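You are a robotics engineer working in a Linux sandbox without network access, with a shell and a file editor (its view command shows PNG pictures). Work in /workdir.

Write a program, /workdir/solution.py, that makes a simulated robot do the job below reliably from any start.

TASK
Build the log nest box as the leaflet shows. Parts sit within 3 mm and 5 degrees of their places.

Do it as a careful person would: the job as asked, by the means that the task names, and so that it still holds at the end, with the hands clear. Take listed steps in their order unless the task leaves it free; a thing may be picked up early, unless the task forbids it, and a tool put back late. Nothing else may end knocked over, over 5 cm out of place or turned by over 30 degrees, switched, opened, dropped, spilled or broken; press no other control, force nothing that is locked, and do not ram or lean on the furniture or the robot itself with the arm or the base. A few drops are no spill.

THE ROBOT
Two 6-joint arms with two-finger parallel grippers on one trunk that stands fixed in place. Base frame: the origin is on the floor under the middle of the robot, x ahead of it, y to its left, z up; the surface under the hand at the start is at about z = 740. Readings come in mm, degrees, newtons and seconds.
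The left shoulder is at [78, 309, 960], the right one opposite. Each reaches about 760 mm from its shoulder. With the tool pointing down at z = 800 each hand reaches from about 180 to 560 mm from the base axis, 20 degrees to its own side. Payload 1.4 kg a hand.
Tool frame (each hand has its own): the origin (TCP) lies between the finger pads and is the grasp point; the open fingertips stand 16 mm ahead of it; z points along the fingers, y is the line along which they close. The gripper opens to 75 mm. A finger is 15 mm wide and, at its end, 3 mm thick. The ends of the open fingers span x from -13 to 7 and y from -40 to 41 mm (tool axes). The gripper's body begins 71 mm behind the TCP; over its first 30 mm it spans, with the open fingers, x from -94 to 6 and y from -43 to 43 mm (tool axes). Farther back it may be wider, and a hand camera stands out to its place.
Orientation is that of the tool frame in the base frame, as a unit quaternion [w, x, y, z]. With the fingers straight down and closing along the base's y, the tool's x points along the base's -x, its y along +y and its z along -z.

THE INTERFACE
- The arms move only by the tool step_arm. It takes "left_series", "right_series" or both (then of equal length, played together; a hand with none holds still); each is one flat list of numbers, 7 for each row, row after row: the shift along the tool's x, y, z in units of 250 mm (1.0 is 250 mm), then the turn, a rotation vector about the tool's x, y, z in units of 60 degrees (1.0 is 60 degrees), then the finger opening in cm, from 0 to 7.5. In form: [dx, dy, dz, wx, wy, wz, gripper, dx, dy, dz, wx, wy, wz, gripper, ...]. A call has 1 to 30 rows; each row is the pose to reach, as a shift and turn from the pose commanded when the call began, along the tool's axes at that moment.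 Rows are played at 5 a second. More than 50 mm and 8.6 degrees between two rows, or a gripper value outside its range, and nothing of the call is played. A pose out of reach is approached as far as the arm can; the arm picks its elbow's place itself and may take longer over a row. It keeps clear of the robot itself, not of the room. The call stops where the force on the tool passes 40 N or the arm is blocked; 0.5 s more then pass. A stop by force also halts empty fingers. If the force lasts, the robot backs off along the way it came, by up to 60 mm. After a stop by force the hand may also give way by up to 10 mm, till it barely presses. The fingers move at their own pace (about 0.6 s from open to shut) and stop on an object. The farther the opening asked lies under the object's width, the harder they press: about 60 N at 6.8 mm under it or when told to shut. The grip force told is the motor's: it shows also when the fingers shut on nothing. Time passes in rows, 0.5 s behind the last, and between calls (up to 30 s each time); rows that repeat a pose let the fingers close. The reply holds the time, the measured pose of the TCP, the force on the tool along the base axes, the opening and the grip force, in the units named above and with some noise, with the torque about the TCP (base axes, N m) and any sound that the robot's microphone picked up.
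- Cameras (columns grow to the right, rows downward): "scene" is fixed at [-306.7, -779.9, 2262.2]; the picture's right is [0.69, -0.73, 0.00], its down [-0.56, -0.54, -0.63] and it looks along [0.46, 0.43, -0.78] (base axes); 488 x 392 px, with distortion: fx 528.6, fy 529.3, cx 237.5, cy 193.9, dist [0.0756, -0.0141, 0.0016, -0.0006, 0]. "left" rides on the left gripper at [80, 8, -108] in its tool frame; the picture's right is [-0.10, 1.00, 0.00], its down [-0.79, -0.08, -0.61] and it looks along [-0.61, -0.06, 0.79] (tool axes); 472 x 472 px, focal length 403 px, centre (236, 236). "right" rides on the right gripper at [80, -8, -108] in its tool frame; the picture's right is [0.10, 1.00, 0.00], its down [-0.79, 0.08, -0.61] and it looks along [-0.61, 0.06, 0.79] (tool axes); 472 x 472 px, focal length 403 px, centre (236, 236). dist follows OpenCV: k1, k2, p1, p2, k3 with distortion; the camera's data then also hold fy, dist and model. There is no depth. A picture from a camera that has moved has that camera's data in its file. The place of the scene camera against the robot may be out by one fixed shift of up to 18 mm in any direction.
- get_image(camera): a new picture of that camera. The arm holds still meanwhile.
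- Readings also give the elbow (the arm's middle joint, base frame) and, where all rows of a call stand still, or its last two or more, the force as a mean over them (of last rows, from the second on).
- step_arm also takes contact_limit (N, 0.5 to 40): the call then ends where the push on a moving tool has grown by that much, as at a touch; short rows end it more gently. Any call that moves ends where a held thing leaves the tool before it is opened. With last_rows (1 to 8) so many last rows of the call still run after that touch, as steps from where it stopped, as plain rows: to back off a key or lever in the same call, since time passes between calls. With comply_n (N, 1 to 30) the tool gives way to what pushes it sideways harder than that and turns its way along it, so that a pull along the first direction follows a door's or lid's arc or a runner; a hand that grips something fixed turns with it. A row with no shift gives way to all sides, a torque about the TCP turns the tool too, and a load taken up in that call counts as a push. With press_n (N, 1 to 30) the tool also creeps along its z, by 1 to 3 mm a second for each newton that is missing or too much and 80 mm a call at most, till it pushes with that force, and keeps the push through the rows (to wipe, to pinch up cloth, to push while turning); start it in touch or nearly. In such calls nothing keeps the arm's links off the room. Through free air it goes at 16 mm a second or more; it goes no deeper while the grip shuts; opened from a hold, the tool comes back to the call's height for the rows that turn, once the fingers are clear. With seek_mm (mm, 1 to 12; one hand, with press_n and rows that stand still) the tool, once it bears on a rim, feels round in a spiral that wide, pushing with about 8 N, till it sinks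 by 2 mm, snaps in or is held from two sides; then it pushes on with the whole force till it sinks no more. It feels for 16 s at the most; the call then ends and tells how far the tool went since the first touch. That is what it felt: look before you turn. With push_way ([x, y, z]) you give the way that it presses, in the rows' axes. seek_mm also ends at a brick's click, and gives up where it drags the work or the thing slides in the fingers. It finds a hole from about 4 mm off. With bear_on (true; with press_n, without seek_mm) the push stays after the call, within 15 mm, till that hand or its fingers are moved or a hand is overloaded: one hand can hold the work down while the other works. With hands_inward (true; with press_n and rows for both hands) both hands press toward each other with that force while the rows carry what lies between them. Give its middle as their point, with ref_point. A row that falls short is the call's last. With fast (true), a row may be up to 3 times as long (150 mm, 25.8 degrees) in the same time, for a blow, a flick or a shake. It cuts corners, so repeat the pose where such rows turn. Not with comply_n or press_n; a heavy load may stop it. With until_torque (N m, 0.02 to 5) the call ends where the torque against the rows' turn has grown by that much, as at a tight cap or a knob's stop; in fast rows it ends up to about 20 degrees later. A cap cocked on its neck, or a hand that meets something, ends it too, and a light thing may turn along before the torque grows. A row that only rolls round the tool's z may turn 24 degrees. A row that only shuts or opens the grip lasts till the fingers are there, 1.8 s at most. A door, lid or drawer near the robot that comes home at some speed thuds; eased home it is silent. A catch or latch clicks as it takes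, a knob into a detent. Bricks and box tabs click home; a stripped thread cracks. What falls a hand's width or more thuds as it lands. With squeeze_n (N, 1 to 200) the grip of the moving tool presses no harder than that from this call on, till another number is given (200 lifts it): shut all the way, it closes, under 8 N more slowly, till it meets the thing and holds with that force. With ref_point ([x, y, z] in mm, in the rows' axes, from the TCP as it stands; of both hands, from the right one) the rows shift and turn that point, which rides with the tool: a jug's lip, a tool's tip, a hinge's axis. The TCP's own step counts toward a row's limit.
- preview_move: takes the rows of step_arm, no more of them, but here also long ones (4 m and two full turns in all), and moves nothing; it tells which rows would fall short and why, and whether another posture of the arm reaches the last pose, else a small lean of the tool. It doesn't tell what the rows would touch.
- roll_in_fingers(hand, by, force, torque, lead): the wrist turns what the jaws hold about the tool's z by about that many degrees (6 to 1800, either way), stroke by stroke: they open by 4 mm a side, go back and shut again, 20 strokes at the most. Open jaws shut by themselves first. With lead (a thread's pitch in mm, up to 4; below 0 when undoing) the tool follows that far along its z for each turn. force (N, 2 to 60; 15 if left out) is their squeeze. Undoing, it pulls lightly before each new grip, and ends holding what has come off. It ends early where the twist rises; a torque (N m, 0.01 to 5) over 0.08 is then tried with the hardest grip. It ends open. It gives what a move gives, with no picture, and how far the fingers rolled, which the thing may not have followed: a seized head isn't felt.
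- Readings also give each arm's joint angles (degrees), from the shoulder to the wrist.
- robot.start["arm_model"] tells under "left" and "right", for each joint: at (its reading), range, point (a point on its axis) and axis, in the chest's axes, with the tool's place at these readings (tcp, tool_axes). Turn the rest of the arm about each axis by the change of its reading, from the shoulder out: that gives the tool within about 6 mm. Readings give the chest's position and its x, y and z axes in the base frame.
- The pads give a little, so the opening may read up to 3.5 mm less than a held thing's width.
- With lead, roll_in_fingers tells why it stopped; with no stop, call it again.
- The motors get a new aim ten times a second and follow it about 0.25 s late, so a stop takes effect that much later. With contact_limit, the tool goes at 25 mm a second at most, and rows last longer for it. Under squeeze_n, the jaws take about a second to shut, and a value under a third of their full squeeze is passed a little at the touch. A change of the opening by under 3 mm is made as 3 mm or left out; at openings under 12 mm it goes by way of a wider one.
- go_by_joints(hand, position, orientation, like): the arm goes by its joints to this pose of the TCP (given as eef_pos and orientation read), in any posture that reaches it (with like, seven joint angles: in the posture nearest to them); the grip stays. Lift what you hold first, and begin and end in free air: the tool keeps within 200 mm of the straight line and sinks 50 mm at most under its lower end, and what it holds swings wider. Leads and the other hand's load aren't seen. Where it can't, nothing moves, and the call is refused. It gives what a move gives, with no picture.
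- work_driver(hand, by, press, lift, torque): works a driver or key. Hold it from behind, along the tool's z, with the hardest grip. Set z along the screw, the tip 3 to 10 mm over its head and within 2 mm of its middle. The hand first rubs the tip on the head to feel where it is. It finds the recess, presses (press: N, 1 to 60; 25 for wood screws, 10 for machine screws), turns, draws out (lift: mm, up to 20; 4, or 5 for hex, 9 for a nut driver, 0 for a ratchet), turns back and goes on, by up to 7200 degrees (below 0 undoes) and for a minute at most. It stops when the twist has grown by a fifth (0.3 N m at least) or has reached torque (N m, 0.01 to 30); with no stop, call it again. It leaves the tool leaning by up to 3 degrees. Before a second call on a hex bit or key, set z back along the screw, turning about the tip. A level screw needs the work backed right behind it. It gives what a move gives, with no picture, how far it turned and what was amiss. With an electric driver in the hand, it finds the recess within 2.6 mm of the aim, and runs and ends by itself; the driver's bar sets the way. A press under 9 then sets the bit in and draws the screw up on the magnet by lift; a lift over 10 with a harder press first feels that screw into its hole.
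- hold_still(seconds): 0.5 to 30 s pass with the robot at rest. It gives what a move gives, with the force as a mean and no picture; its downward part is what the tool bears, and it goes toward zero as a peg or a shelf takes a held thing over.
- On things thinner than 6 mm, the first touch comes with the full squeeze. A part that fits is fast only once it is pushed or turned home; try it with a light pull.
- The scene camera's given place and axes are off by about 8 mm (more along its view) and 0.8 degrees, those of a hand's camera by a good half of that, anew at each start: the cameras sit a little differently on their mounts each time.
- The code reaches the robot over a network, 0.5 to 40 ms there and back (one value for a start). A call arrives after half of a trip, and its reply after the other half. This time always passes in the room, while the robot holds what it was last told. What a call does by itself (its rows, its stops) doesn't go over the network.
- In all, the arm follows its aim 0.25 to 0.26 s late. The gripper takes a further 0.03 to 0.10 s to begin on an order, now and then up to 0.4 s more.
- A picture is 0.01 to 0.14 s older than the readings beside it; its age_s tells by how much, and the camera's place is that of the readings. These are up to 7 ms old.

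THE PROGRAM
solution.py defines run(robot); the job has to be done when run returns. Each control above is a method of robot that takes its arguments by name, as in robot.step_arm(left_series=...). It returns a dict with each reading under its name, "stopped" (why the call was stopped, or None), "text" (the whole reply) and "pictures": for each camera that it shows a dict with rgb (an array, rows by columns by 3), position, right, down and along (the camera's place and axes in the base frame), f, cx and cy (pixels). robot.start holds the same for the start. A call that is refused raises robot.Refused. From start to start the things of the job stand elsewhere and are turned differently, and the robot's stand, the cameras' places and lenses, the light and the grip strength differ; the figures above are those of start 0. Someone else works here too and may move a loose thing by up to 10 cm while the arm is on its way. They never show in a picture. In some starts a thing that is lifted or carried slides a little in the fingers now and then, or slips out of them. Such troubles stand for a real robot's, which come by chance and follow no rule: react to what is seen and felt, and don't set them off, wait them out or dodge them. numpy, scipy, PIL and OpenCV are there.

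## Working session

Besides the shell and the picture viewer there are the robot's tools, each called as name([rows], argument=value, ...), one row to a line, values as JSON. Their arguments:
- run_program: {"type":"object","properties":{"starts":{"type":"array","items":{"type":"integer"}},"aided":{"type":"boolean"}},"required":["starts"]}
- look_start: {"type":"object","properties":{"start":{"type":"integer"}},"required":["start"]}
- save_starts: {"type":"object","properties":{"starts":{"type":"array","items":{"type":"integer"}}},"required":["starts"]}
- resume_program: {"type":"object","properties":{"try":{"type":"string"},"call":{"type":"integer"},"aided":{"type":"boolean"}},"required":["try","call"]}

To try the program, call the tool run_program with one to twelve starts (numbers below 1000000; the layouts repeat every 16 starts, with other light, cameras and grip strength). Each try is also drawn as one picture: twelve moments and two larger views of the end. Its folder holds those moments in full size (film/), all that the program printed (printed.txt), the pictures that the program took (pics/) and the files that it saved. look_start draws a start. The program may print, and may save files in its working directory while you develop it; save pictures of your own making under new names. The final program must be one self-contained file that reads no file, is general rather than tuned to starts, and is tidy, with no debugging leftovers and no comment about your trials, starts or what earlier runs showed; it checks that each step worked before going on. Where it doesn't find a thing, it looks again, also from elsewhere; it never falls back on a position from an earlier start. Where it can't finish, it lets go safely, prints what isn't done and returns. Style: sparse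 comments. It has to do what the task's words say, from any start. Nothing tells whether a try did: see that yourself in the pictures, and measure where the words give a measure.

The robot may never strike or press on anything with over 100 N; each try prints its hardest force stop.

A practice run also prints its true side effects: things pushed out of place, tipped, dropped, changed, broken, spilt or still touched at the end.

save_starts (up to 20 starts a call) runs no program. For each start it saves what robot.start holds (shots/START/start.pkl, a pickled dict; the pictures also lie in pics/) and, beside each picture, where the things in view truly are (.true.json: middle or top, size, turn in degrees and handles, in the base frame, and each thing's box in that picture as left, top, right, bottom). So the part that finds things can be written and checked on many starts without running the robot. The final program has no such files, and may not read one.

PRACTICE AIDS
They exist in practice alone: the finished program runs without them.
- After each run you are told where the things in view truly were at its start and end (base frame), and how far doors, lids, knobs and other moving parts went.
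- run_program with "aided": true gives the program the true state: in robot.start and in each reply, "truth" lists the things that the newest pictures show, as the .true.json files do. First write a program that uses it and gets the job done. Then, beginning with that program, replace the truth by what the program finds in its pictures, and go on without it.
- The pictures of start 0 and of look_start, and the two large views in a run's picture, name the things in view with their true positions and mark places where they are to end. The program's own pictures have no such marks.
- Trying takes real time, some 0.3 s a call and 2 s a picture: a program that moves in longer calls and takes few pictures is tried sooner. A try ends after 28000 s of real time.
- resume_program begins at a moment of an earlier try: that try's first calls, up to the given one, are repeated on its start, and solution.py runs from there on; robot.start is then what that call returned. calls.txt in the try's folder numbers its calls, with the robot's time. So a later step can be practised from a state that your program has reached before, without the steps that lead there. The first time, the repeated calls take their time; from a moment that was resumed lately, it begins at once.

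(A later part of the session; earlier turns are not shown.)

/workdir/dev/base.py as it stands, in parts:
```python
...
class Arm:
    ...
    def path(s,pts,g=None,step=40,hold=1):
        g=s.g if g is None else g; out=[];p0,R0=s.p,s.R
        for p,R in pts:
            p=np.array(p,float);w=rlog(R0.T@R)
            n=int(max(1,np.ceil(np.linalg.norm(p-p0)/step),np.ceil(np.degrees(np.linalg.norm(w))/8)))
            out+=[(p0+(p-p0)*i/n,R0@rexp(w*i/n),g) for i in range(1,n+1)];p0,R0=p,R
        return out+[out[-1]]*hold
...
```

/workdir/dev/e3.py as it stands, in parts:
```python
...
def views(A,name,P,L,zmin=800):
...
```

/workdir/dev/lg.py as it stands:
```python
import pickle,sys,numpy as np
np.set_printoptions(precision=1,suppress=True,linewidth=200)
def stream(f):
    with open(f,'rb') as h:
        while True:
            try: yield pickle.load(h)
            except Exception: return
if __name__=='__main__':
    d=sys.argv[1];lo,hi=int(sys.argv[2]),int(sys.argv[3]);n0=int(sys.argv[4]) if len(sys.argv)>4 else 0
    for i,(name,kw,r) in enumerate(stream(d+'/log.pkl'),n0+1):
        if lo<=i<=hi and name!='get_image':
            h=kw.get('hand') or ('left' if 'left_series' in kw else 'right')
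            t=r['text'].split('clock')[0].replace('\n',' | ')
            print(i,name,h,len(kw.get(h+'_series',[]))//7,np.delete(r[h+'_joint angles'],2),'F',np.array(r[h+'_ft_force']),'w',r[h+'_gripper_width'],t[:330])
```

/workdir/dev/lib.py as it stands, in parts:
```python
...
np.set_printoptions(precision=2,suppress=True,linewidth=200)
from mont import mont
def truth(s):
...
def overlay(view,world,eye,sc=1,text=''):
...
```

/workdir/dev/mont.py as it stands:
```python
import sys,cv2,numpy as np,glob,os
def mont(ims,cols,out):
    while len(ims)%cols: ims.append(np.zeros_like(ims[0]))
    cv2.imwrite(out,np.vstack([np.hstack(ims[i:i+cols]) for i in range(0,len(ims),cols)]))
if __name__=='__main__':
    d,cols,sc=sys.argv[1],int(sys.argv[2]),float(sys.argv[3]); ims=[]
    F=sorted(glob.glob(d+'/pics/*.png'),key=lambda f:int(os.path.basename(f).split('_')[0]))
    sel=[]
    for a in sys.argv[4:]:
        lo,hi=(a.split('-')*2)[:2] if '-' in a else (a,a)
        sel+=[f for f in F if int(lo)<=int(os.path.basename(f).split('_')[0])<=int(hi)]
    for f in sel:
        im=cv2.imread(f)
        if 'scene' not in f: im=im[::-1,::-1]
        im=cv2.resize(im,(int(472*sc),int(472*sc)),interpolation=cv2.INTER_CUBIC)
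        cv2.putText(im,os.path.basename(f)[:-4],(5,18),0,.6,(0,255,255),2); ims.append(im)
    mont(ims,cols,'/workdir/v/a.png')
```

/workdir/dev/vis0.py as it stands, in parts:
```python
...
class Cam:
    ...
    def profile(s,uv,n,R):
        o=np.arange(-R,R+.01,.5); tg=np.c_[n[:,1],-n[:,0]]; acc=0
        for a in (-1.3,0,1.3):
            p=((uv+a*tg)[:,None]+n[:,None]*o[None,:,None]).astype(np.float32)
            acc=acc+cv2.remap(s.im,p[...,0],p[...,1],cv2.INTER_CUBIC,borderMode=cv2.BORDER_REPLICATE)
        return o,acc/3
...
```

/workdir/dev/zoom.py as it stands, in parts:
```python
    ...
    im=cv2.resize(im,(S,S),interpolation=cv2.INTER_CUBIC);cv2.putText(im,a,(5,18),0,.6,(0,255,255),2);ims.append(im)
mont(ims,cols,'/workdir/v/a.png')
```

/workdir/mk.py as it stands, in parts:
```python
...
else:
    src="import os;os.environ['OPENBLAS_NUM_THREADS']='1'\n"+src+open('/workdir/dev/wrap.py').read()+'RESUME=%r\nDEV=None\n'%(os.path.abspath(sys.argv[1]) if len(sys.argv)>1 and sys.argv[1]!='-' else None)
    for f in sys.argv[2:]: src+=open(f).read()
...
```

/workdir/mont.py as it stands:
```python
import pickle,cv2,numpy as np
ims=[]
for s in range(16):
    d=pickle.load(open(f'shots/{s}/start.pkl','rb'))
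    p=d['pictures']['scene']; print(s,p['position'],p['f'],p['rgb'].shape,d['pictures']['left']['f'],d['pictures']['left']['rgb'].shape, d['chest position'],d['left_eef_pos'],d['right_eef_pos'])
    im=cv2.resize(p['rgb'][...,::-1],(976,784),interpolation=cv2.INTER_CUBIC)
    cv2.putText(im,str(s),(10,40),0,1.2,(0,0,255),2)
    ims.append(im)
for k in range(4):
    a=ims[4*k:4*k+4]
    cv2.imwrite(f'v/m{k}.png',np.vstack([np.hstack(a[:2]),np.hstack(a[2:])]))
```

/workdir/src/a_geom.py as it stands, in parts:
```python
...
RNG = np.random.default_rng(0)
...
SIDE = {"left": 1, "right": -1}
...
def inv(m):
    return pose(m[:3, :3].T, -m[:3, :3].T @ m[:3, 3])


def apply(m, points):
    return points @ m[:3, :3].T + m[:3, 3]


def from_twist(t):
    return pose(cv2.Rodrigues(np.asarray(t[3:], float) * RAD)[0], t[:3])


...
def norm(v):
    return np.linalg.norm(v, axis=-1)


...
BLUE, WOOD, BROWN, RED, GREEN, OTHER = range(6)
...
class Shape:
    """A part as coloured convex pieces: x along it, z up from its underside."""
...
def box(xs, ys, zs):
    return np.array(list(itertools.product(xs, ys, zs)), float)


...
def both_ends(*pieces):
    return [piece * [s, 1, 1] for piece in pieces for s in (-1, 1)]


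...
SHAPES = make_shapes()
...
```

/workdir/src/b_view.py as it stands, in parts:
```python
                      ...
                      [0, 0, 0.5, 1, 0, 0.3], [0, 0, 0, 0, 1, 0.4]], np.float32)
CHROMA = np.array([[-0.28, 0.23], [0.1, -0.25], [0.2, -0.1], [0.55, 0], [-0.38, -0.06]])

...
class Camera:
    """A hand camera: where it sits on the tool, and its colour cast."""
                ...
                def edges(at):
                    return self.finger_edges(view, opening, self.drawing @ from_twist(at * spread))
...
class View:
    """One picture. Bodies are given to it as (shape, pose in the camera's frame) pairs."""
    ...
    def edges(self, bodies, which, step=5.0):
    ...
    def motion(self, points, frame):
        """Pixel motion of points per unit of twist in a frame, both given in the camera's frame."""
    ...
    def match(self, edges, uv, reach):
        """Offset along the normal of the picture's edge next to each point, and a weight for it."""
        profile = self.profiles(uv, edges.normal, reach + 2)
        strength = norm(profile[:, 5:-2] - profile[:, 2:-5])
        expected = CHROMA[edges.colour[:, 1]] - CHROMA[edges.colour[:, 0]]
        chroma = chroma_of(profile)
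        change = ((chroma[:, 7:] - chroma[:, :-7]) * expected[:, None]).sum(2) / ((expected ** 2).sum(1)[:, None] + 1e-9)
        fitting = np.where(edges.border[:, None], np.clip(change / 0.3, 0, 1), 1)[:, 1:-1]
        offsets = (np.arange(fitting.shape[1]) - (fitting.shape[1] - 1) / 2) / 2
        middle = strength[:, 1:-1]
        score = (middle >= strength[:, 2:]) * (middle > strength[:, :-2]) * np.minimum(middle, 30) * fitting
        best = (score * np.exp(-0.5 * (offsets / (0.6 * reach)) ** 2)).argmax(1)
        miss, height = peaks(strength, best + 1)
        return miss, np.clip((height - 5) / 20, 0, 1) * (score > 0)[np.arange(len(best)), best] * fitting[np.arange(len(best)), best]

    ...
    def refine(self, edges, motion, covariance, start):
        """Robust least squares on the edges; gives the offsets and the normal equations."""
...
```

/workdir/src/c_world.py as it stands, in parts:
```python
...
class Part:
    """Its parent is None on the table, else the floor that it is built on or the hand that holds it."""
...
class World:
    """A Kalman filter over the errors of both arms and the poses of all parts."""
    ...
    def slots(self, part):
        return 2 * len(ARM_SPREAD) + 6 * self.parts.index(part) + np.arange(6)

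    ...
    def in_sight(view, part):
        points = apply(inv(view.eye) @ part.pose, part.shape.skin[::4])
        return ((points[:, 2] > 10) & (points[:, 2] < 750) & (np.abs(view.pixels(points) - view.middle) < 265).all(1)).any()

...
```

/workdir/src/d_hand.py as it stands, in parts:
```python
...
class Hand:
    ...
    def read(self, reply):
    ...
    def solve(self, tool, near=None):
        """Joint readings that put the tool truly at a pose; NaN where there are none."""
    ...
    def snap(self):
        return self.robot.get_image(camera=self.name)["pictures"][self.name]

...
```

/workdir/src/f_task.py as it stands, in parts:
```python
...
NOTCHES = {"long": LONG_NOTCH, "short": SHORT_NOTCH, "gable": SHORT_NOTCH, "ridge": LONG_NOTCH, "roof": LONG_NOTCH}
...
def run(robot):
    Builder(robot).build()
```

```bash
cd /workdir && cat > dev/vw.py <<'E'
# python3 dev/vw.py run cols scale call call ... [crop=x0,y0,x1,y1] [raw]
import sys;sys.path.insert(0,'/workdir/dev')
from lib import *
from lg import stream
def load(d):
    V={v[0]:v for v in stream(d+'/views.pkl')}
    n0=int(open(d+'/notes.txt').read().split('resume ')[1].split()[0]) if 'resume ' in open(d+'/notes.txt').read(400) else 0
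    L={i:e for i,e in enumerate((e for e in stream(d+'/log.pkl') if not isinstance(e[2],str)),n0+1)}
    return V,L
def mkview(V,L,n):
    _,h,eye,q,parts=V[n][:5];pic=dict(L[n][2]['pictures'][h]);pic['rgb']=cv2.imdecode(pic['rgb'],1)
    k=max(i for i in L if i<n and h+'_gripper_width' in L[i][2]) if any(i<n for i in L) else None
    cam=Camera(SIDE[h]);v=View(pic,cam,L[k][2][h+'_gripper_width'] if k else 75);v.eye=eye
    w=World();w.parts=[Part(k,m,f) for k,m,f,_,_ in parts]
    return v,w,q,h
if __name__=='__main__':
    d,cols,sc=sys.argv[1],int(sys.argv[2]),float(sys.argv[3]);V,L=load(d);ims=[];crop=None;raw='raw' in sys.argv;both='both' in sys.argv
    for a in sys.argv[4:]:
        if a.startswith('crop='): crop=[int(int(x)*sc) for x in a[5:].split(',')]
    for a in sys.argv[4:]:
        if not a[0].isdigit(): continue
        lo,hi=map(int,(a.split('-')*2)[:2] if '-' in a else (a,a))
        for n in [n for n in V if lo<=n<=hi]:
            v,w,q,h=mkview(V,L,n)
            for r in ([True,False] if both else [raw]):
                im=overlay(v,World() if r else w,v.eye,sc)
                if crop: im=np.ascontiguousarray(im[crop[1]:crop[3],crop[0]:crop[2]])
                cv2.putText(im,'%d %s q%.2f'%(n,h[0],q),(5,18),0,.55,(0,255,255),2);ims.append(im)
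    mont(ims,cols,'/workdir/v/a.png')
E
sed -i 's/^from mont import mont/from mont import mont\ndef note(*a): print(*a)/' dev/lib.py; python3 dev/vw.py runs/009_start3 2 1.6 469 479 both
```

```text
(no output)
```

View /workdir/v/a.png

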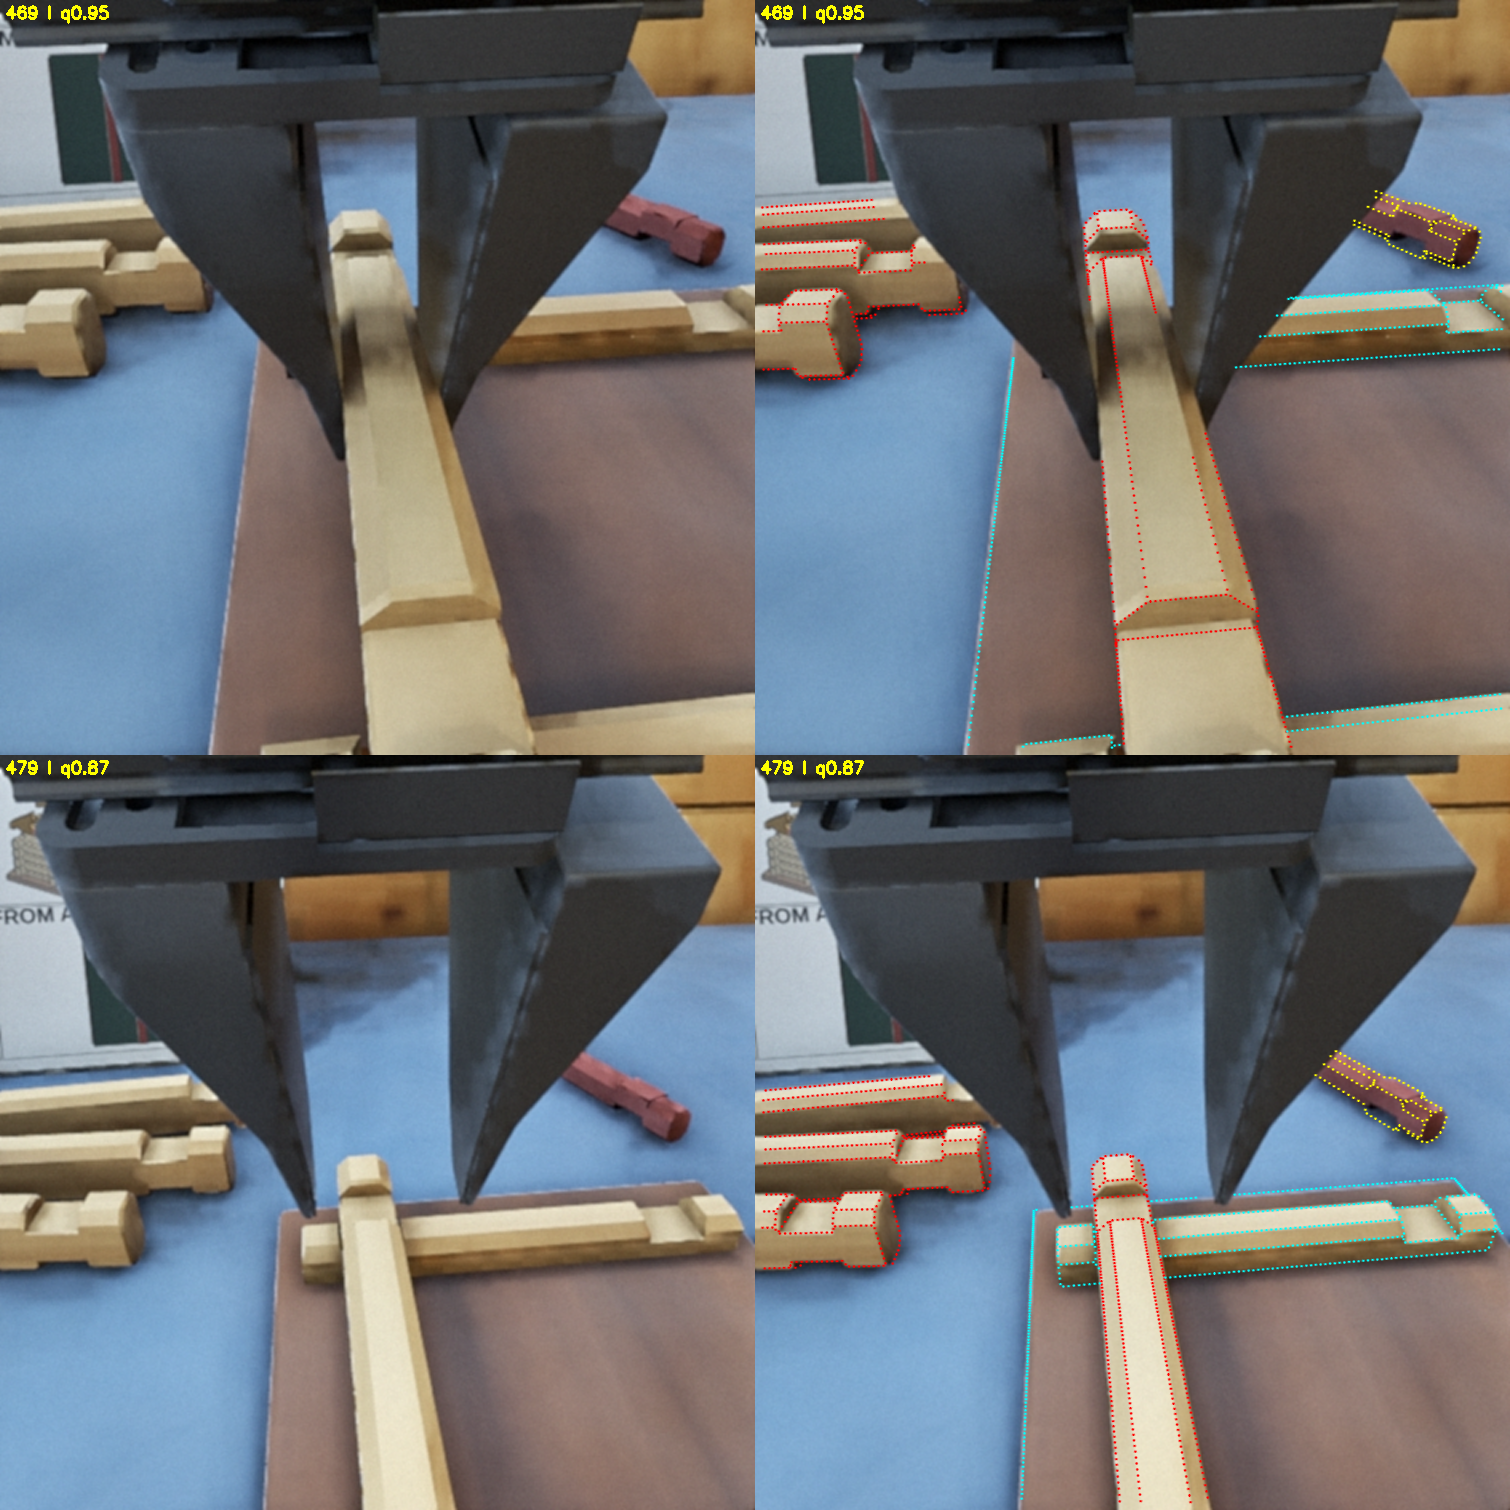

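```bash
cd /workdir && python3 dev/vw.py runs/009_start0 2 2 68-71 both && cp v/a.png v/b.png && python3 dev/vw.py runs/009_start3 2 4 469 both crop=190,330,360,472 && python3 - <<'E'
import cv2,numpy as np
a=cv2.imread('/workdir/v/a.png');b=cv2.imread('/workdir/v/b.png');b=b[200:,:];b=np.hstack([b[:,250:930],b[:,944+250:944+930]])
cv2.imwrite('/workdir/v/a.png',np.vstack([a,b]))
E
```

```text
(no output)
```

View /workdir/v/a.png

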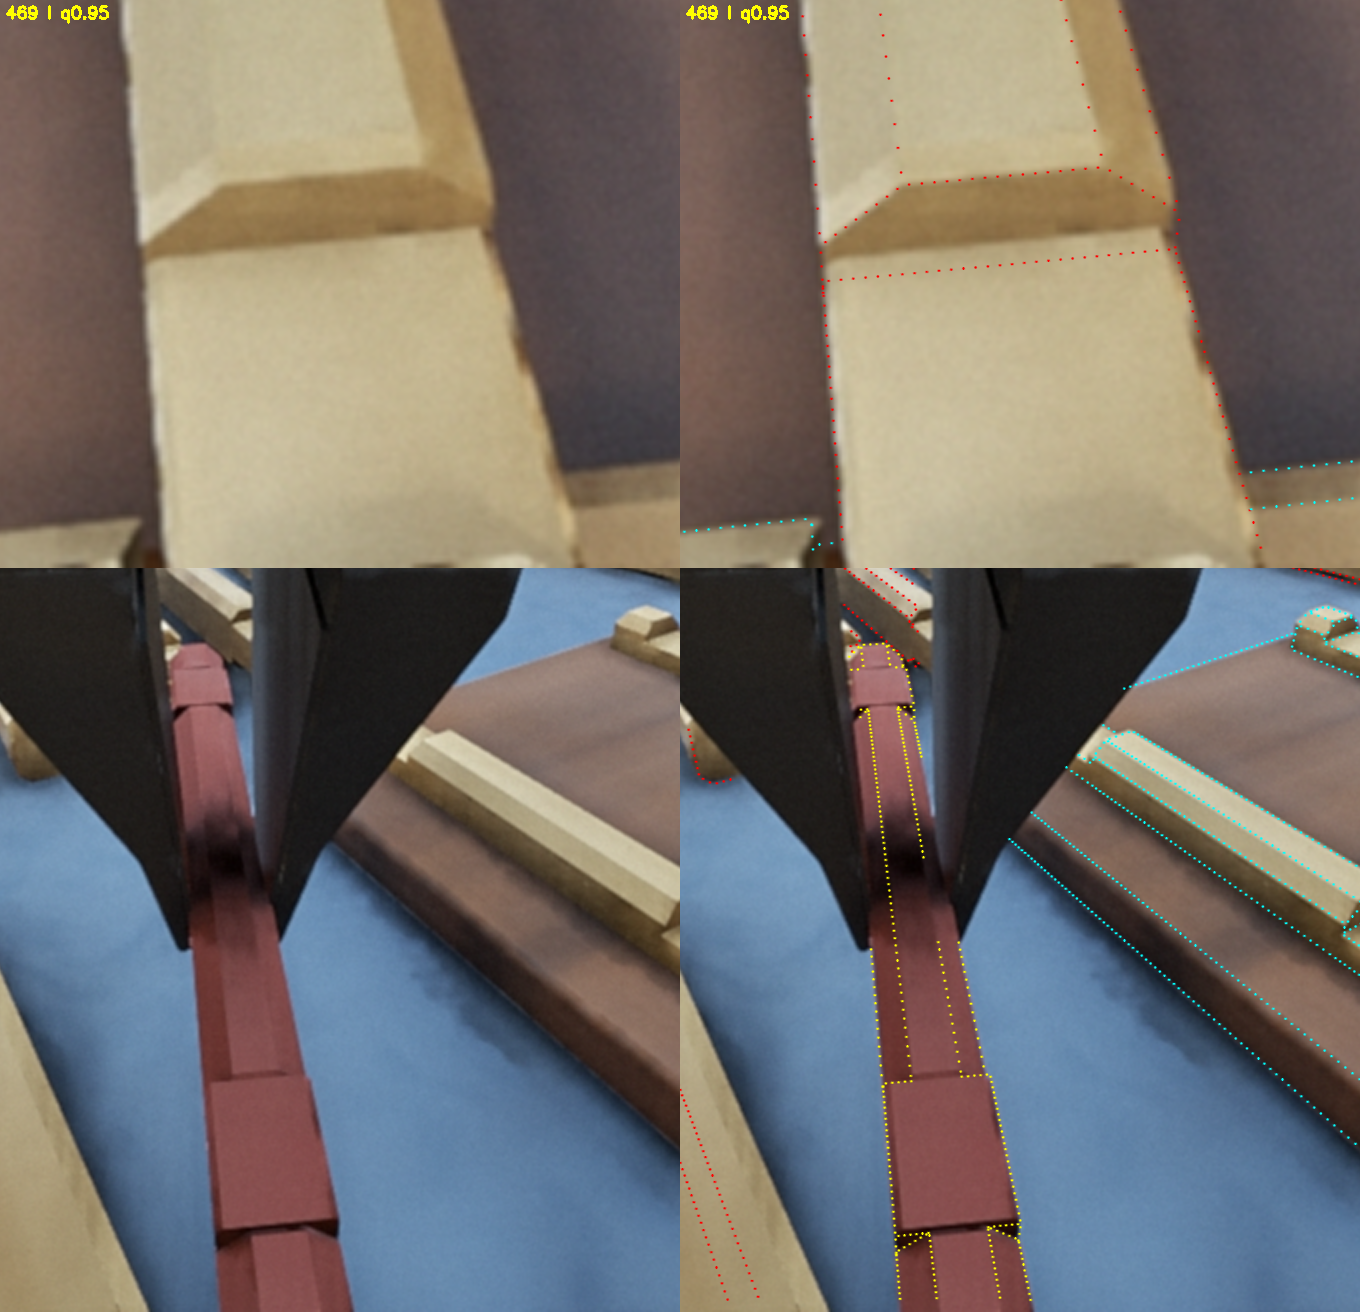

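```bash
cd /workdir && python3 dev/vw.py runs/009_start3 2 5 479 both crop=0,230,160,350 && cp v/a.png v/b.png && python3 dev/vw.py runs/009_start3 2 5 479 both crop=312,230,472,350 && python3 - <<'E'
import cv2,numpy as np
a=cv2.imread('/workdir/v/a.png');b=cv2.imread('/workdir/v/b.png')
cv2.imwrite('/workdir/v/a.png',np.vstack([a,b]))
E
```

```text
(no output)
```

View /workdir/v/a.png

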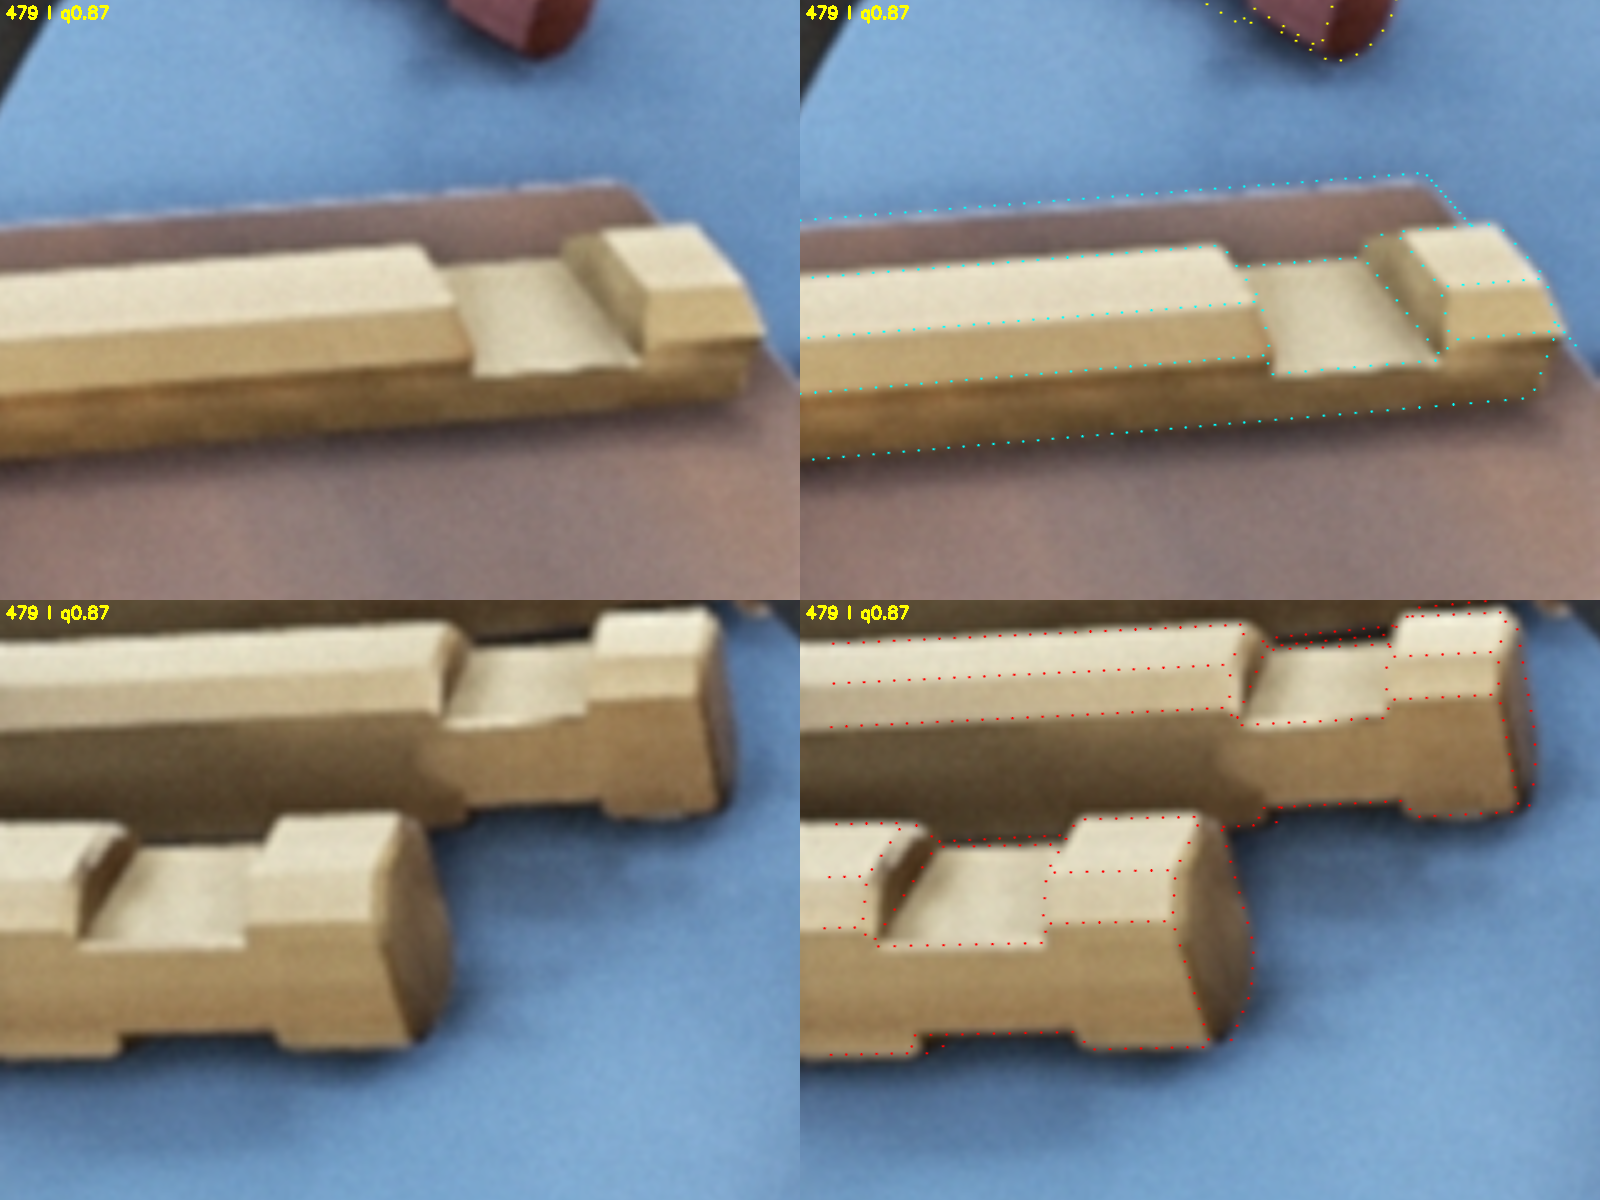

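```bash
cd /workdir && cat > /tmp/a.py <<'E'
import sys;sys.path.insert(0,'/workdir/dev')
from vw import *
C=[]
for d in ['runs/009_start3','runs/009_start0','runs/009_start1','runs/009_start4']:
    V,L=load(d)
    for n,(_,h,eye,q,parts) in V.items():
        for k,m,f,par,pq in parts:
            if k in('long','short') and par!='Hand' and pq>.75 and not f:
                for s in (-1,1):
                    p=apply(inv(eye)@m,np.array([s*NOTCHES[k],0,24.]));uv=p[:2]/p[2]*403+236
                    e=apply(inv(m)@eye,np.zeros(3))-[s*NOTCHES[k],0,24];e/=norm(e)
                    if p[2]>0 and 60<uv[0]<412 and 50<uv[1]<170 and abs(e[1])>.35: C.append((p[2],d,n,uv,e))
C.sort(key=lambda c:c[0]);ims=[];seen=[]
for z,d,n,uv,e in C:
    if any(d==a and abs(n-b)<25 for a,b in seen): continue
    seen.append((d,n));print(z,d,n,uv,e);V,L=load(d);v,w,q,h=mkview(V,L,n)
    im=cv2.getRectSubPix(v.rgb[...,::-1].astype(np.uint8),(130,100),tuple(map(float,uv)));ims.append(cv2.resize(im[::-1,::-1],None,fx=4,fy=4,interpolation=cv2.INTER_CUBIC))
    if len(ims)==9: break
mont(ims,3,'v/a.png')
E
python3 /tmp/a.py
```

```text
99.61387745771634 runs/009_start3 946 [239.8 137.2] [ 0.  -0.9  0.4]
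99.81779247902462 runs/009_start3 667 [211.8  60.8] [0.1 0.5 0.9]
100.51133552909387 runs/009_start3 765 [246.8 100.3] [ 0.1 -0.5  0.8]
101.02219194983644 runs/009_start3 814 [211.8  54.6] [0.1 0.5 0.9]
101.49672030483289 runs/009_start3 976 [240.5 166.3] [ 0.1 -0.9  0.4]
102.47039544384258 runs/009_start3 739 [248.9  75.3] [ 0.  -0.5  0.9]
104.31589606078495 runs/009_start3 598 [244.2 111.4] [-0.1  0.6  0.8]
104.99337163127882 runs/009_start3 627 [210.3  67.1] [0.1 0.5 0.9]
108.33334543377218 runs/009_start3 700 [231.8 162.9] [ 0.  -0.9  0.4]
```

View /workdir/v/a.png

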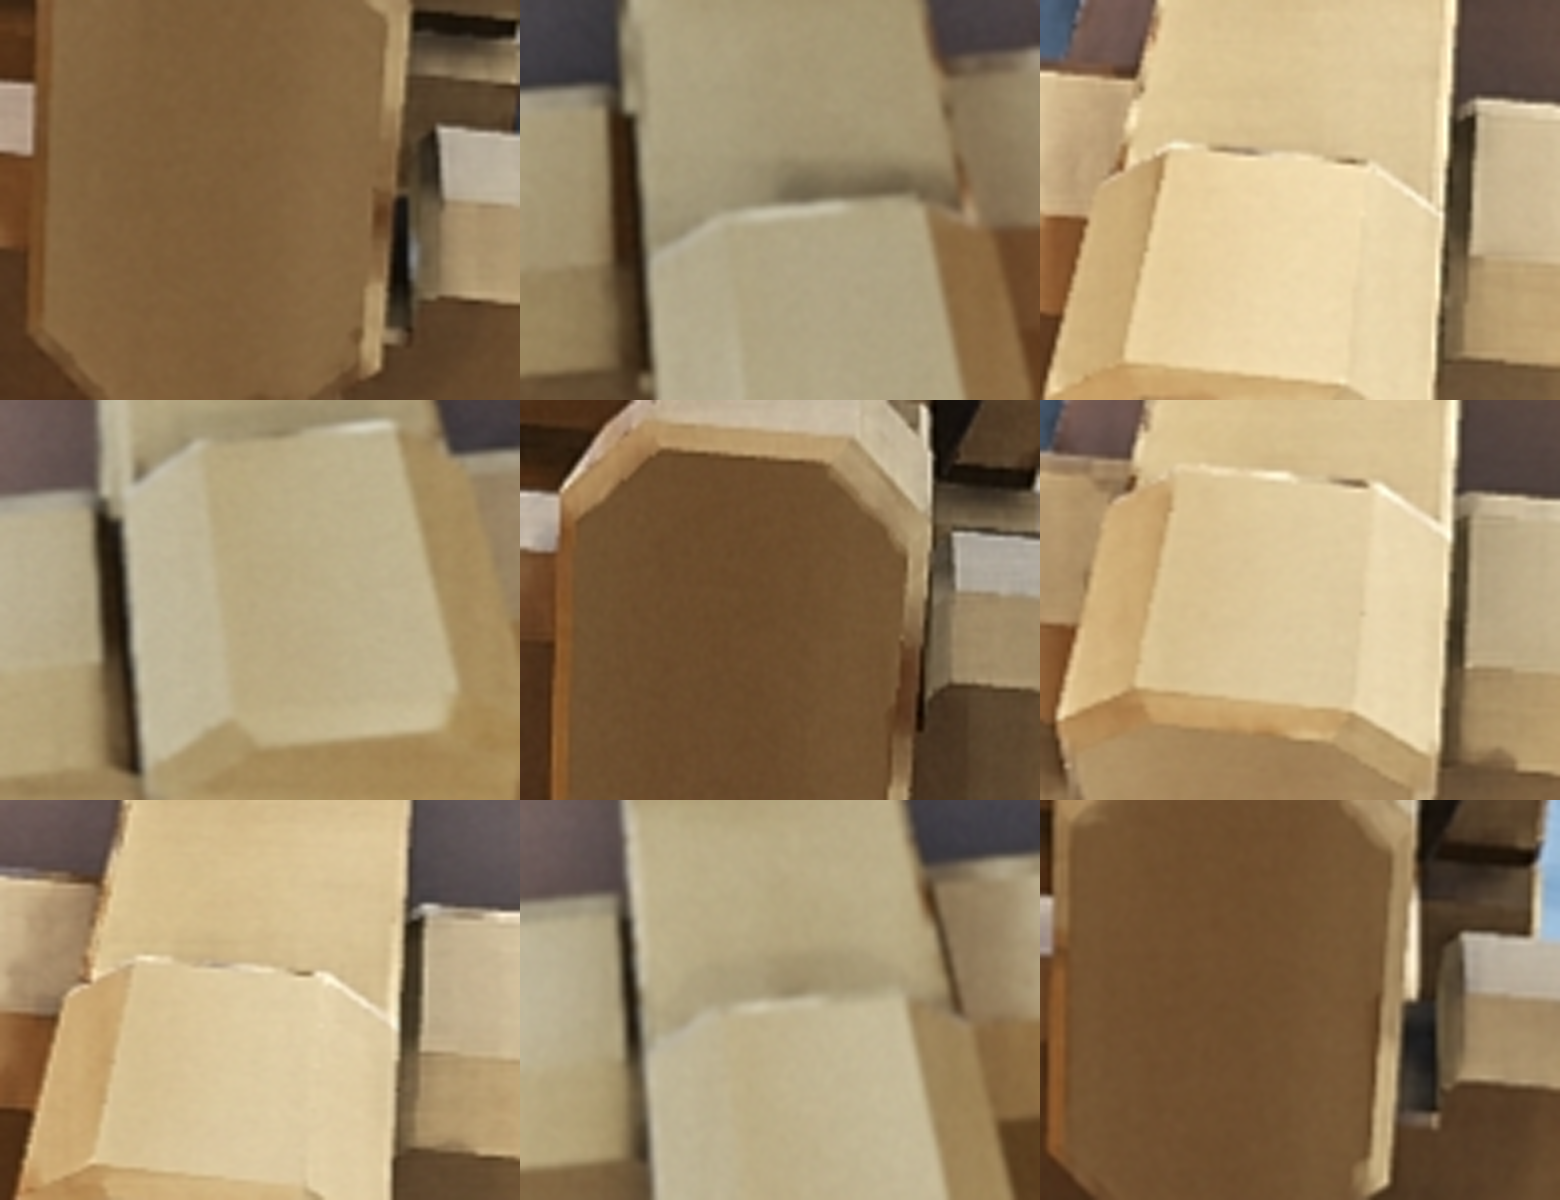

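```bash
cd /workdir && cat > dev/dims.py <<'E'
# bundle-adjust shape parameters: python3 dev/dims.py kind run...
import sys;sys.path.insert(0,'/workdir/dev')
from vw import *
def obar(x0,x1,w,h,cy,cz,bl,by,bz):
    rim=np.array([(s*y,t*z) for s in(-1,1) for t in (-1,1) for y,z in((w/2,h/2-cz),(w/2-cy,h/2))])
    rows=[np.c_[np.full(8,x),rim+[0,0]] for x in (x0+bl,x1-bl)]
    if bl: rows+=[np.c_[np.full(8,x),rim*[1-by/(w/2),1-bz/(h/2)]] for x in (x0,x1)]
    return np.vstack(rows)+[0,0,h/2]
def logp(L,N,p):
    o=lambda a,b:obar(a,b,p['w'],p['h'],p['cy'],p['cz'],p['bl'],p['by'],p['bz'])
    a,b=N-p['wi'],N+p['wo']
    return [(WOOD,x) for x in [o(-a,a)]+both_ends(o(b,L/2),box((a-2,b+2),(-p['nw']/2,p['nw']/2),(p['nd'],p['h']-p['nd'])))]
LOG=dict(w=18,h=28,cy=4.1,cz=4.1,bl=1.5,by=.9,bz=1.4,wi=10.25,wo=10.25,nw=17.6,nd=7)
def floorp(p):
    a,b=52.5-p['wi'],52.5+p['wo'];o=lambda a,b:obar(a,b,p['w'],28,p['cy'],p['cz'],0,0,0)
    S=[np.maximum(x-[0,0,14],[-999,-999,0])+[0,s*62.5,16] for x in [o(-a,a)]+both_ends(o(b,p['L']),box((a,b),(-p['w']/2,p['w']/2),(7,28-p['nd']))) for s in(-1,1)]
    return [(BROWN,box((-p['X'],p['X']),(-p['Y'],p['Y']),(p['z0'],p['z1'])))]+[(WOOD,x) for x in S]
def ridgep(p):
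    o=lambda a,b:obar(a,b,p['w'],p['h'],p['cy'],p['cz'],p['bl'],p['by'],p['bz'])
    return [(RED,x) for x in [o(-p['a'],p['a'])]+both_ends(o(p['b'],87.5),box((p['a2'],p['b2']),(-p['nw']/2,p['nw']/2),(p['z0'],p['z1'])))]
MODELS={'long':(lambda p:logp(175,62.5,p),LOG),'short':(lambda p:logp(150,52.5,p),LOG),
 'floor':(floorp,dict(w=18,cy=4.1,cz=4.1,wi=10.25,wo=10.25,L=75,nd=7,X=85,Y=95,z0=0,z1=16)),
 'ridge':(ridgep,dict(w=14,h=16,cy=4,cz=4,bl=1.2,by=.7,bz=.8,a=52,b=73,a2=52,b2=73,nw=13.5,z0=.3,z1=15.7))}
if os.path.exists('/workdir/dev/dims2.py'): exec(open('/workdir/dev/dims2.py').read())
if __name__=='__main__':
    kind=sys.argv[1];make,p=MODELS[kind];p=dict(p);names=list(p);D=[]
    for d in sys.argv[2:]:
        V,L=load(d);last=None
        for n,e in V.items():
            for i,(k,m,f,par,pq) in enumerate(e[4]):
                c=apply(inv(e[2])@m,SHAPES[k].centre)
                if k==kind and pq>.55 and e[3]>.7 and not f and 60<c[2]<(330 if kind in('roof','floor') else 260) and np.abs(c[:2]/c[2]).max()<.5: D.append((d,n,i,par))
    D=[D[i] for i in RNG.permutation(len(D))];D=[x for x in D if x[3]=='Hand'][:25]+[x for x in D if x[3]!='Hand'][:70];print(len(D));W=[]
    for d in sys.argv[2:]:
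        V,L=load(d)
        for dd,n,i,par in D:
            if dd==d:
                v,w,q,h=mkview(V,L,n);me=w.parts[i];W.append([v,[(x.kind,inv(v.eye)@x.pose) for x in w.parts if x is not me and World.in_sight(v,x)],inv(v.eye)@me.pose])
    for it in range(5):
        sh=Shape(make(p));C=np.vstack([c for _,c in make(p)]);dC=np.array([(np.vstack([c for _,c in make({**p,k:p[k]+.01})])-C)/.01 for k in names])
        ia,ib=[norm(sh.edges[:,j,None]-C[None]).argmin(1) for j in(0,1)];A,B=sh.edges[:,0],sh.edges[:,1]
        H,g,Q,S=np.eye(len(names))*2.,np.zeros(len(names)),[],[]
        for w in W:
            v,others,m=w;e=v.edges([(sh if k==kind else SHAPES[k],x) for k,x in others]+[(sh,m)],[len(others)],3)
            if len(e)<60: continue
            t=np.clip(((e.local[:,None]-A)*(B-A)).sum(2)/((B-A)**2).sum(1),0,1);j=norm(A+t[...,None]*(B-A)-e.local[:,None]).argmin(1);t=t[np.arange(len(j)),j][None,:,None]
            mo=v.motion(e.points,m);rate=(mo*e.normal[:,:,None]).sum(1);rp=np.einsum('knc,nc->nk',dC[:,ia[j]]*(1-t)+dC[:,ib[j]]*t,rate[:,:3])
            cov=np.diag([2,2,2,1,1,1.])**2;x,_,_=v.refine(e,mo,cov,np.zeros(6));w[2]=m@from_twist(x)
            miss,wt=v.match(e,e.uv+mo@x,2.5 if it<2 else 1.5);wt=wt/(1+(miss/.9)**2)*np.where(e.lengthwise,.3,1)
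            Hpp=rate.T@(rate*wt[:,None])+np.linalg.inv(cov);Hps=rate.T@(rp*wt[:,None]);K=np.linalg.solve(Hpp,Hps)
            H+=rp.T@(rp*wt[:,None])-Hps.T@K;g+=rp.T@(wt*miss)-K.T@(rate.T@(wt*miss));Q.append(e.good.mean());S.append(np.sqrt((wt*miss**2).sum()/wt.sum()))
        dx=np.linalg.solve(H,g)*1.3
        for k,x in zip(names,dx): p[k]+=x
        print('q %.3f rms %.3f'%(np.mean(Q),np.mean(S)),' '.join('%s=%.2f'%(k,p[k]) for k in names))
    print('sd',np.sqrt(np.diag(np.linalg.inv(H))))
E
for k in long short floor ridge; do python3 dev/dims.py $k runs/009_start{0,1,3,4}; done
```

```text
95
q 0.776 rms 0.501 w=18.08 h=27.96 cy=4.07 cz=4.02 bl=1.26 by=0.87 bz=1.38 wi=10.19 wo=10.24 nw=17.98 nd=7.15
q 0.806 rms 0.456 w=18.17 h=27.92 cy=4.09 cz=4.00 bl=1.08 by=0.86 bz=1.37 wi=10.18 wo=10.17 nw=18.16 nd=7.33
q 0.822 rms 0.371 w=18.22 h=27.94 cy=4.10 cz=4.02 bl=1.00 by=0.88 bz=1.36 wi=10.14 wo=10.00 nw=18.25 nd=7.40
q 0.833 rms 0.365 w=18.25 h=27.97 cy=4.11 cz=4.03 bl=0.96 by=0.90 bz=1.37 wi=10.11 wo=9.77 nw=18.28 nd=7.40
q 0.845 rms 0.366 w=18.26 h=27.98 cy=4.11 cz=4.03 bl=0.92 by=0.90 bz=1.39 wi=10.10 wo=9.50 nw=18.29 nd=7.41
sd [0.  0.  0.  0.  0.  0.  0.  0.  0.  0.  0.1]
95
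q 0.800 rms 0.549 w=18.10 h=27.86 cy=4.07 cz=4.00 bl=1.28 by=1.00 bz=1.28 wi=10.17 wo=9.99 nw=17.99 nd=7.17
q 0.842 rms 0.474 w=18.18 h=27.89 cy=4.08 cz=3.99 bl=1.12 by=1.03 bz=1.21 wi=10.14 wo=9.66 nw=18.20 nd=7.32
q 0.880 rms 0.377 w=18.24 h=27.99 cy=4.09 cz=4.05 bl=1.03 by=1.04 bz=1.21 wi=10.18 wo=9.43 nw=18.28 nd=7.36
q 0.901 rms 0.353 w=18.26 h=28.04 cy=4.09 cz=4.08 bl=0.98 by=1.04 bz=1.24 wi=10.20 wo=9.25 nw=18.29 nd=7.38
q 0.910 rms 0.341 w=18.27 h=28.05 cy=4.10 cz=4.09 bl=0.98 by=1.04 bz=1.25 wi=10.20 wo=9.14 nw=18.28 nd=7.40
sd [0.  0.  0.  0.  0.  0.  0.  0.  0.  0.  0.1]
70
q 0.862 rms 0.394 w=18.35 cy=4.07 cz=4.19 wi=10.27 wo=10.21 L=75.06 nd=7.27 X=85.06 Y=94.73 z0=0.10 z1=15.68
q 0.881 rms 0.368 w=18.41 cy=4.05 cz=4.21 wi=10.28 wo=10.07 L=75.06 nd=7.34 X=85.04 Y=94.35 z0=0.40 z1=15.48
q 0.884 rms 0.326 w=18.43 cy=4.06 cz=4.21 wi=10.29 wo=9.97 L=75.08 nd=7.34 X=85.02 Y=94.22 z0=0.63 z1=15.37
q 0.885 rms 0.319 w=18.44 cy=4.06 cz=4.21 wi=10.30 wo=9.89 L=75.10 nd=7.34 X=85.03 Y=94.16 z0=0.78 z1=15.25
q 0.884 rms 0.312 w=18.45 cy=4.07 cz=4.22 wi=10.30 wo=9.86 L=75.11 nd=7.34 X=85.06 Y=94.16 z0=0.91 z1=15.16
sd [0.  0.  0.  0.  0.  0.  0.  0.1 0.1 0.1 0.1]
21
q 0.832 rms 0.482 w=14.02 h=16.49 cy=3.99 cz=3.77 bl=1.22 by=1.02 bz=0.86 a=52.27 b=72.58 a2=51.95 b2=72.75 nw=13.87 z0=1.46 z1=16.23
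q 0.860 rms 0.396 w=14.01 h=16.39 cy=3.99 cz=3.74 bl=1.26 by=1.10 bz=0.80 a=52.27 b=72.22 a2=51.90 b2=72.40 nw=13.90 z0=2.30 z1=16.19
q 0.867 rms 0.333 w=14.00 h=16.39 cy=3.99 cz=3.77 bl=1.29 by=1.13 bz=0.76 a=52.30 b=72.04 a2=51.83 b2=72.09 nw=13.91 z0=2.35 z1=16.06
q 0.873 rms 0.320 w=13.98 h=16.31 cy=3.99 cz=3.80 bl=1.34 by=1.23 bz=0.67 a=52.38 b=71.86 a2=51.80 b2=71.93 nw=13.90 z0=2.39 z1=15.90
q 0.873 rms 0.314 w=13.95 h=16.24 cy=3.98 cz=3.81 bl=1.35 by=1.23 bz=0.70 a=52.46 b=71.79 a2=51.85 b2=71.90 nw=13.87 z0=2.50 z1=15.86
sd [0.  0.2 0.  0.1 0.  0.1 0.1 0.1 0.1 0.1 0.1 0.  0.6 0.2]
```

```bash
cd /workdir && python3 - <<'E'
import re
s=open('src/b_view.py').read()
s=s.replace("""        strength = norm(profile[:, 5:-2] - profile[:, 2:-5])
""","""        level = profile.mean((1, 2), keepdims=True) + 1
        light = level / GAMMA * (profile.clip(0) / level) ** GAMMA
        strength = norm(light[:, 5:-2] - light[:, 2:-5])
""").replace("CHROMA = np","GAMMA = 2.2\nCHROMA = np")
open('src/b_view.py','w').write(s)
s=open('dev/dims.py').read()
s=s.replace("def obar(x0,x1,w,h,cy,cz,bl,by,bz):","def obar(x0,x1,w,h,cy,cz,bl,by,bz,bl2=None):").replace("(x0+bl,x1-bl)","(x0+bl,x1-(bl2 or bl))")
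s=s.replace("both_ends(o(b,L/2),box((a-2","both_ends(obar(b,L/2,p['w'],p['h'],p['cy'],p['cz'],p['bl2'],p['by'],p['bz'],p['bl3']),box((a-2")
s=s.replace("bl=1.5,by=.9,bz=1.4,wi=10.25,wo=10.25,nw=17.6,nd=7)","bl=1,bl2=1,bl3=1,by=.9,bz=1.4,wi=9.75,wo=9.75,nw=18,nd=7.3)").replace("175,62.5","175,62").replace("150,52.5","150,52").replace("52.5-p['wi'],52.5+","52-p['wi'],52+").replace("s*62.5","s*62")
s=s.replace("    kind=sys.argv[1];","    GAMMA=float(os.environ.get('G',2.2));import lib;lib.GAMMA=GAMMA\n    kind=sys.argv[1];").replace("        print('q","        if it>3: print('q").replace("range(5)","range(6)").replace("    print('sd'","    0 and print('sd'")
open('dev/dims.py','w').write(s)
E
for g in 1.6 2.2 3; do echo G $g; (G=$g python3 dev/dims.py long runs/009_start{0,1,3,4} | tail -1)& (G=$g python3 dev/dims.py short runs/009_start{0,1,3,4} | tail -1); wait; G=$g python3 dev/dims.py floor runs/009_start{0,1,3,4} | tail -1; done
```

```text
G 1.6
q 0.852 rms 0.344 w=18.17 h=27.71 cy=4.08 cz=4.00 bl=1.10 bl2=0.76 bl3=0.94 by=0.82 bz=1.22 wi=9.46 wo=9.66 nw=18.17 nd=7.34
q 0.909 rms 0.320 w=18.21 h=27.91 cy=4.07 cz=4.05 bl=1.15 bl2=1.06 bl3=1.00 by=1.04 bz=1.18 wi=9.59 wo=9.48 nw=18.22 nd=7.38
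q 0.879 rms 0.313 w=18.19 cy=3.99 cz=4.20 wi=10.15 wo=9.58 L=74.51 nd=7.30 X=84.51 Y=94.59 z0=1.22 z1=14.81
G 2.2
q 0.853 rms 0.344 w=18.13 h=27.67 cy=4.06 cz=3.99 bl=1.12 bl2=0.75 bl3=0.94 by=0.78 bz=1.19 wi=9.45 wo=9.69 nw=18.11 nd=7.34
q 0.909 rms 0.322 w=18.17 h=27.86 cy=4.06 cz=4.05 bl=1.15 bl2=1.06 bl3=1.00 by=1.03 bz=1.17 wi=9.59 wo=9.50 nw=18.18 nd=7.37
q 0.875 rms 0.326 w=18.11 cy=4.00 cz=4.15 wi=10.23 wo=9.56 L=74.38 nd=7.27 X=84.35 Y=94.46 z0=1.15 z1=14.88
G 3
q 0.851 rms 0.350 w=18.08 h=27.62 cy=4.05 cz=3.99 bl=1.14 bl2=0.73 bl3=0.95 by=0.77 bz=1.16 wi=9.45 wo=9.76 nw=18.05 nd=7.35
q 0.910 rms 0.332 w=18.14 h=27.83 cy=4.06 cz=4.06 bl=1.13 bl2=0.96 bl3=1.00 by=1.02 bz=1.17 wi=9.60 wo=9.63 nw=18.14 nd=7.37
q 0.873 rms 0.346 w=18.00 cy=3.97 cz=4.13 wi=10.26 wo=9.53 L=74.34 nd=7.29 X=84.33 Y=94.41 z0=0.95 z1=14.92
```

```bash
cd /workdir && cat > dev/dims2.py <<'E'
def bbox(X,Y,z0,z1,b):
    return np.vstack([box((-X,X),(-Y,Y),(z0+b,z1-b)),box((-X+b,X-b),(-Y+b,Y-b),(z0,z1))])
def floorp(p):
    a,b=52-p['wi'],52+p['wo'];o=lambda a,b:obar(a,b,p['w'],28,p['cy'],p['cz'],p['bl'],p['by'],p['bz'])
    S=[np.maximum(x-[0,0,14],[-999,-999,0])+[0,s*62,16] for x in [o(-a,a)]+both_ends(o(b,p['L']),box((a-2,b+2),(-p['w']/2,p['w']/2),(7,28-p['nd']))) for s in(-1,1)]
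    return [(BROWN,bbox(p['X'],p['Y'],p['z0'],p['z1'],p['b']))]+[(WOOD,x) for x in S]
MODELS['floor']=(floorp,dict(w=18,cy=4.1,cz=4.1,bl=1,by=1,bz=1.2,wi=9.6,wo=9.6,L=75,nd=7.3,X=85,Y=95,z0=0,z1=16,b=1))
E
sed -i 's/if it>3: print/if it>1: print/' dev/dims.py; python3 dev/dims.py floor runs/009_start{0,1,3,4}; python3 dev/vw.py runs/009_start3 2 5 539 raw crop=130,230,472,472; grep -o '"size": [^]]*]' shots/0/pics/000_*.true.json | cut -d: -f2- | sort | uniq -c; head -c 600 shots/0/pics/000_left.true.json
```

```text
70
q 0.895 rms 0.351 w=18.12 cy=3.99 cz=4.09 bl=0.82 by=0.26 bz=1.96 wi=9.77 wo=9.47 L=74.71 nd=7.05 X=84.78 Y=94.26 z0=-0.19 z1=15.71 b=0.95
q 0.894 rms 0.345 w=18.08 cy=3.98 cz=4.13 bl=0.84 by=0.03 bz=2.12 wi=9.77 wo=9.42 L=74.70 nd=7.09 X=84.78 Y=94.25 z0=-0.23 z1=15.67 b=0.95
q 0.897 rms 0.345 w=18.09 cy=3.98 cz=4.13 bl=0.84 by=-0.14 bz=2.02 wi=9.81 wo=9.40 L=74.68 nd=7.10 X=84.78 Y=94.25 z0=-0.21 z1=15.66 b=0.95
q 0.893 rms 0.349 w=18.14 cy=4.01 cz=4.07 bl=0.88 by=0.24 bz=2.13 wi=9.76 wo=9.34 L=74.67 nd=7.05 X=84.72 Y=94.15 z0=-0.16 z1=15.69 b=0.95
     18 "size": [150.0, 18.0, 28.0]
      3 "size": [150.0, 18.0, 64.0]
      3 "size": [170.0, 190.0, 30.0]
     24 "size": [175.0, 18.0, 28.0]
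{"time_s": 0.0, "things": [{"name": "nest box floor", "centre": [591.0, 58.0, 755.0], "size": [170.0, 190.0, 30.0], "yaw": 94.0, "tilt": 0, "foot_top_z": [740.0, 770.0], "box": [0, 267, 23, 321]}, {"name": "long log", "centre": [373.0, 283.0, 754.0], "size": [175.0, 18.0, 28.0], "yaw": -78.0, "tilt": 0, "foot_top_z": [740.0, 768.0], "box": [0, 127, 169, 203]}, {"name": "long log", "centre": [428.0, 264.0, 754.0], "size": [175.0, 18.0, 28.0], "yaw": -90.0, "tilt": 0, "foot_top_z": [740.0, 768.0], "box": [0, 195, 166, 234]}, {"name": "short log", "centre": [576.0, -117.0, 754.0], "size": [150.0,
```

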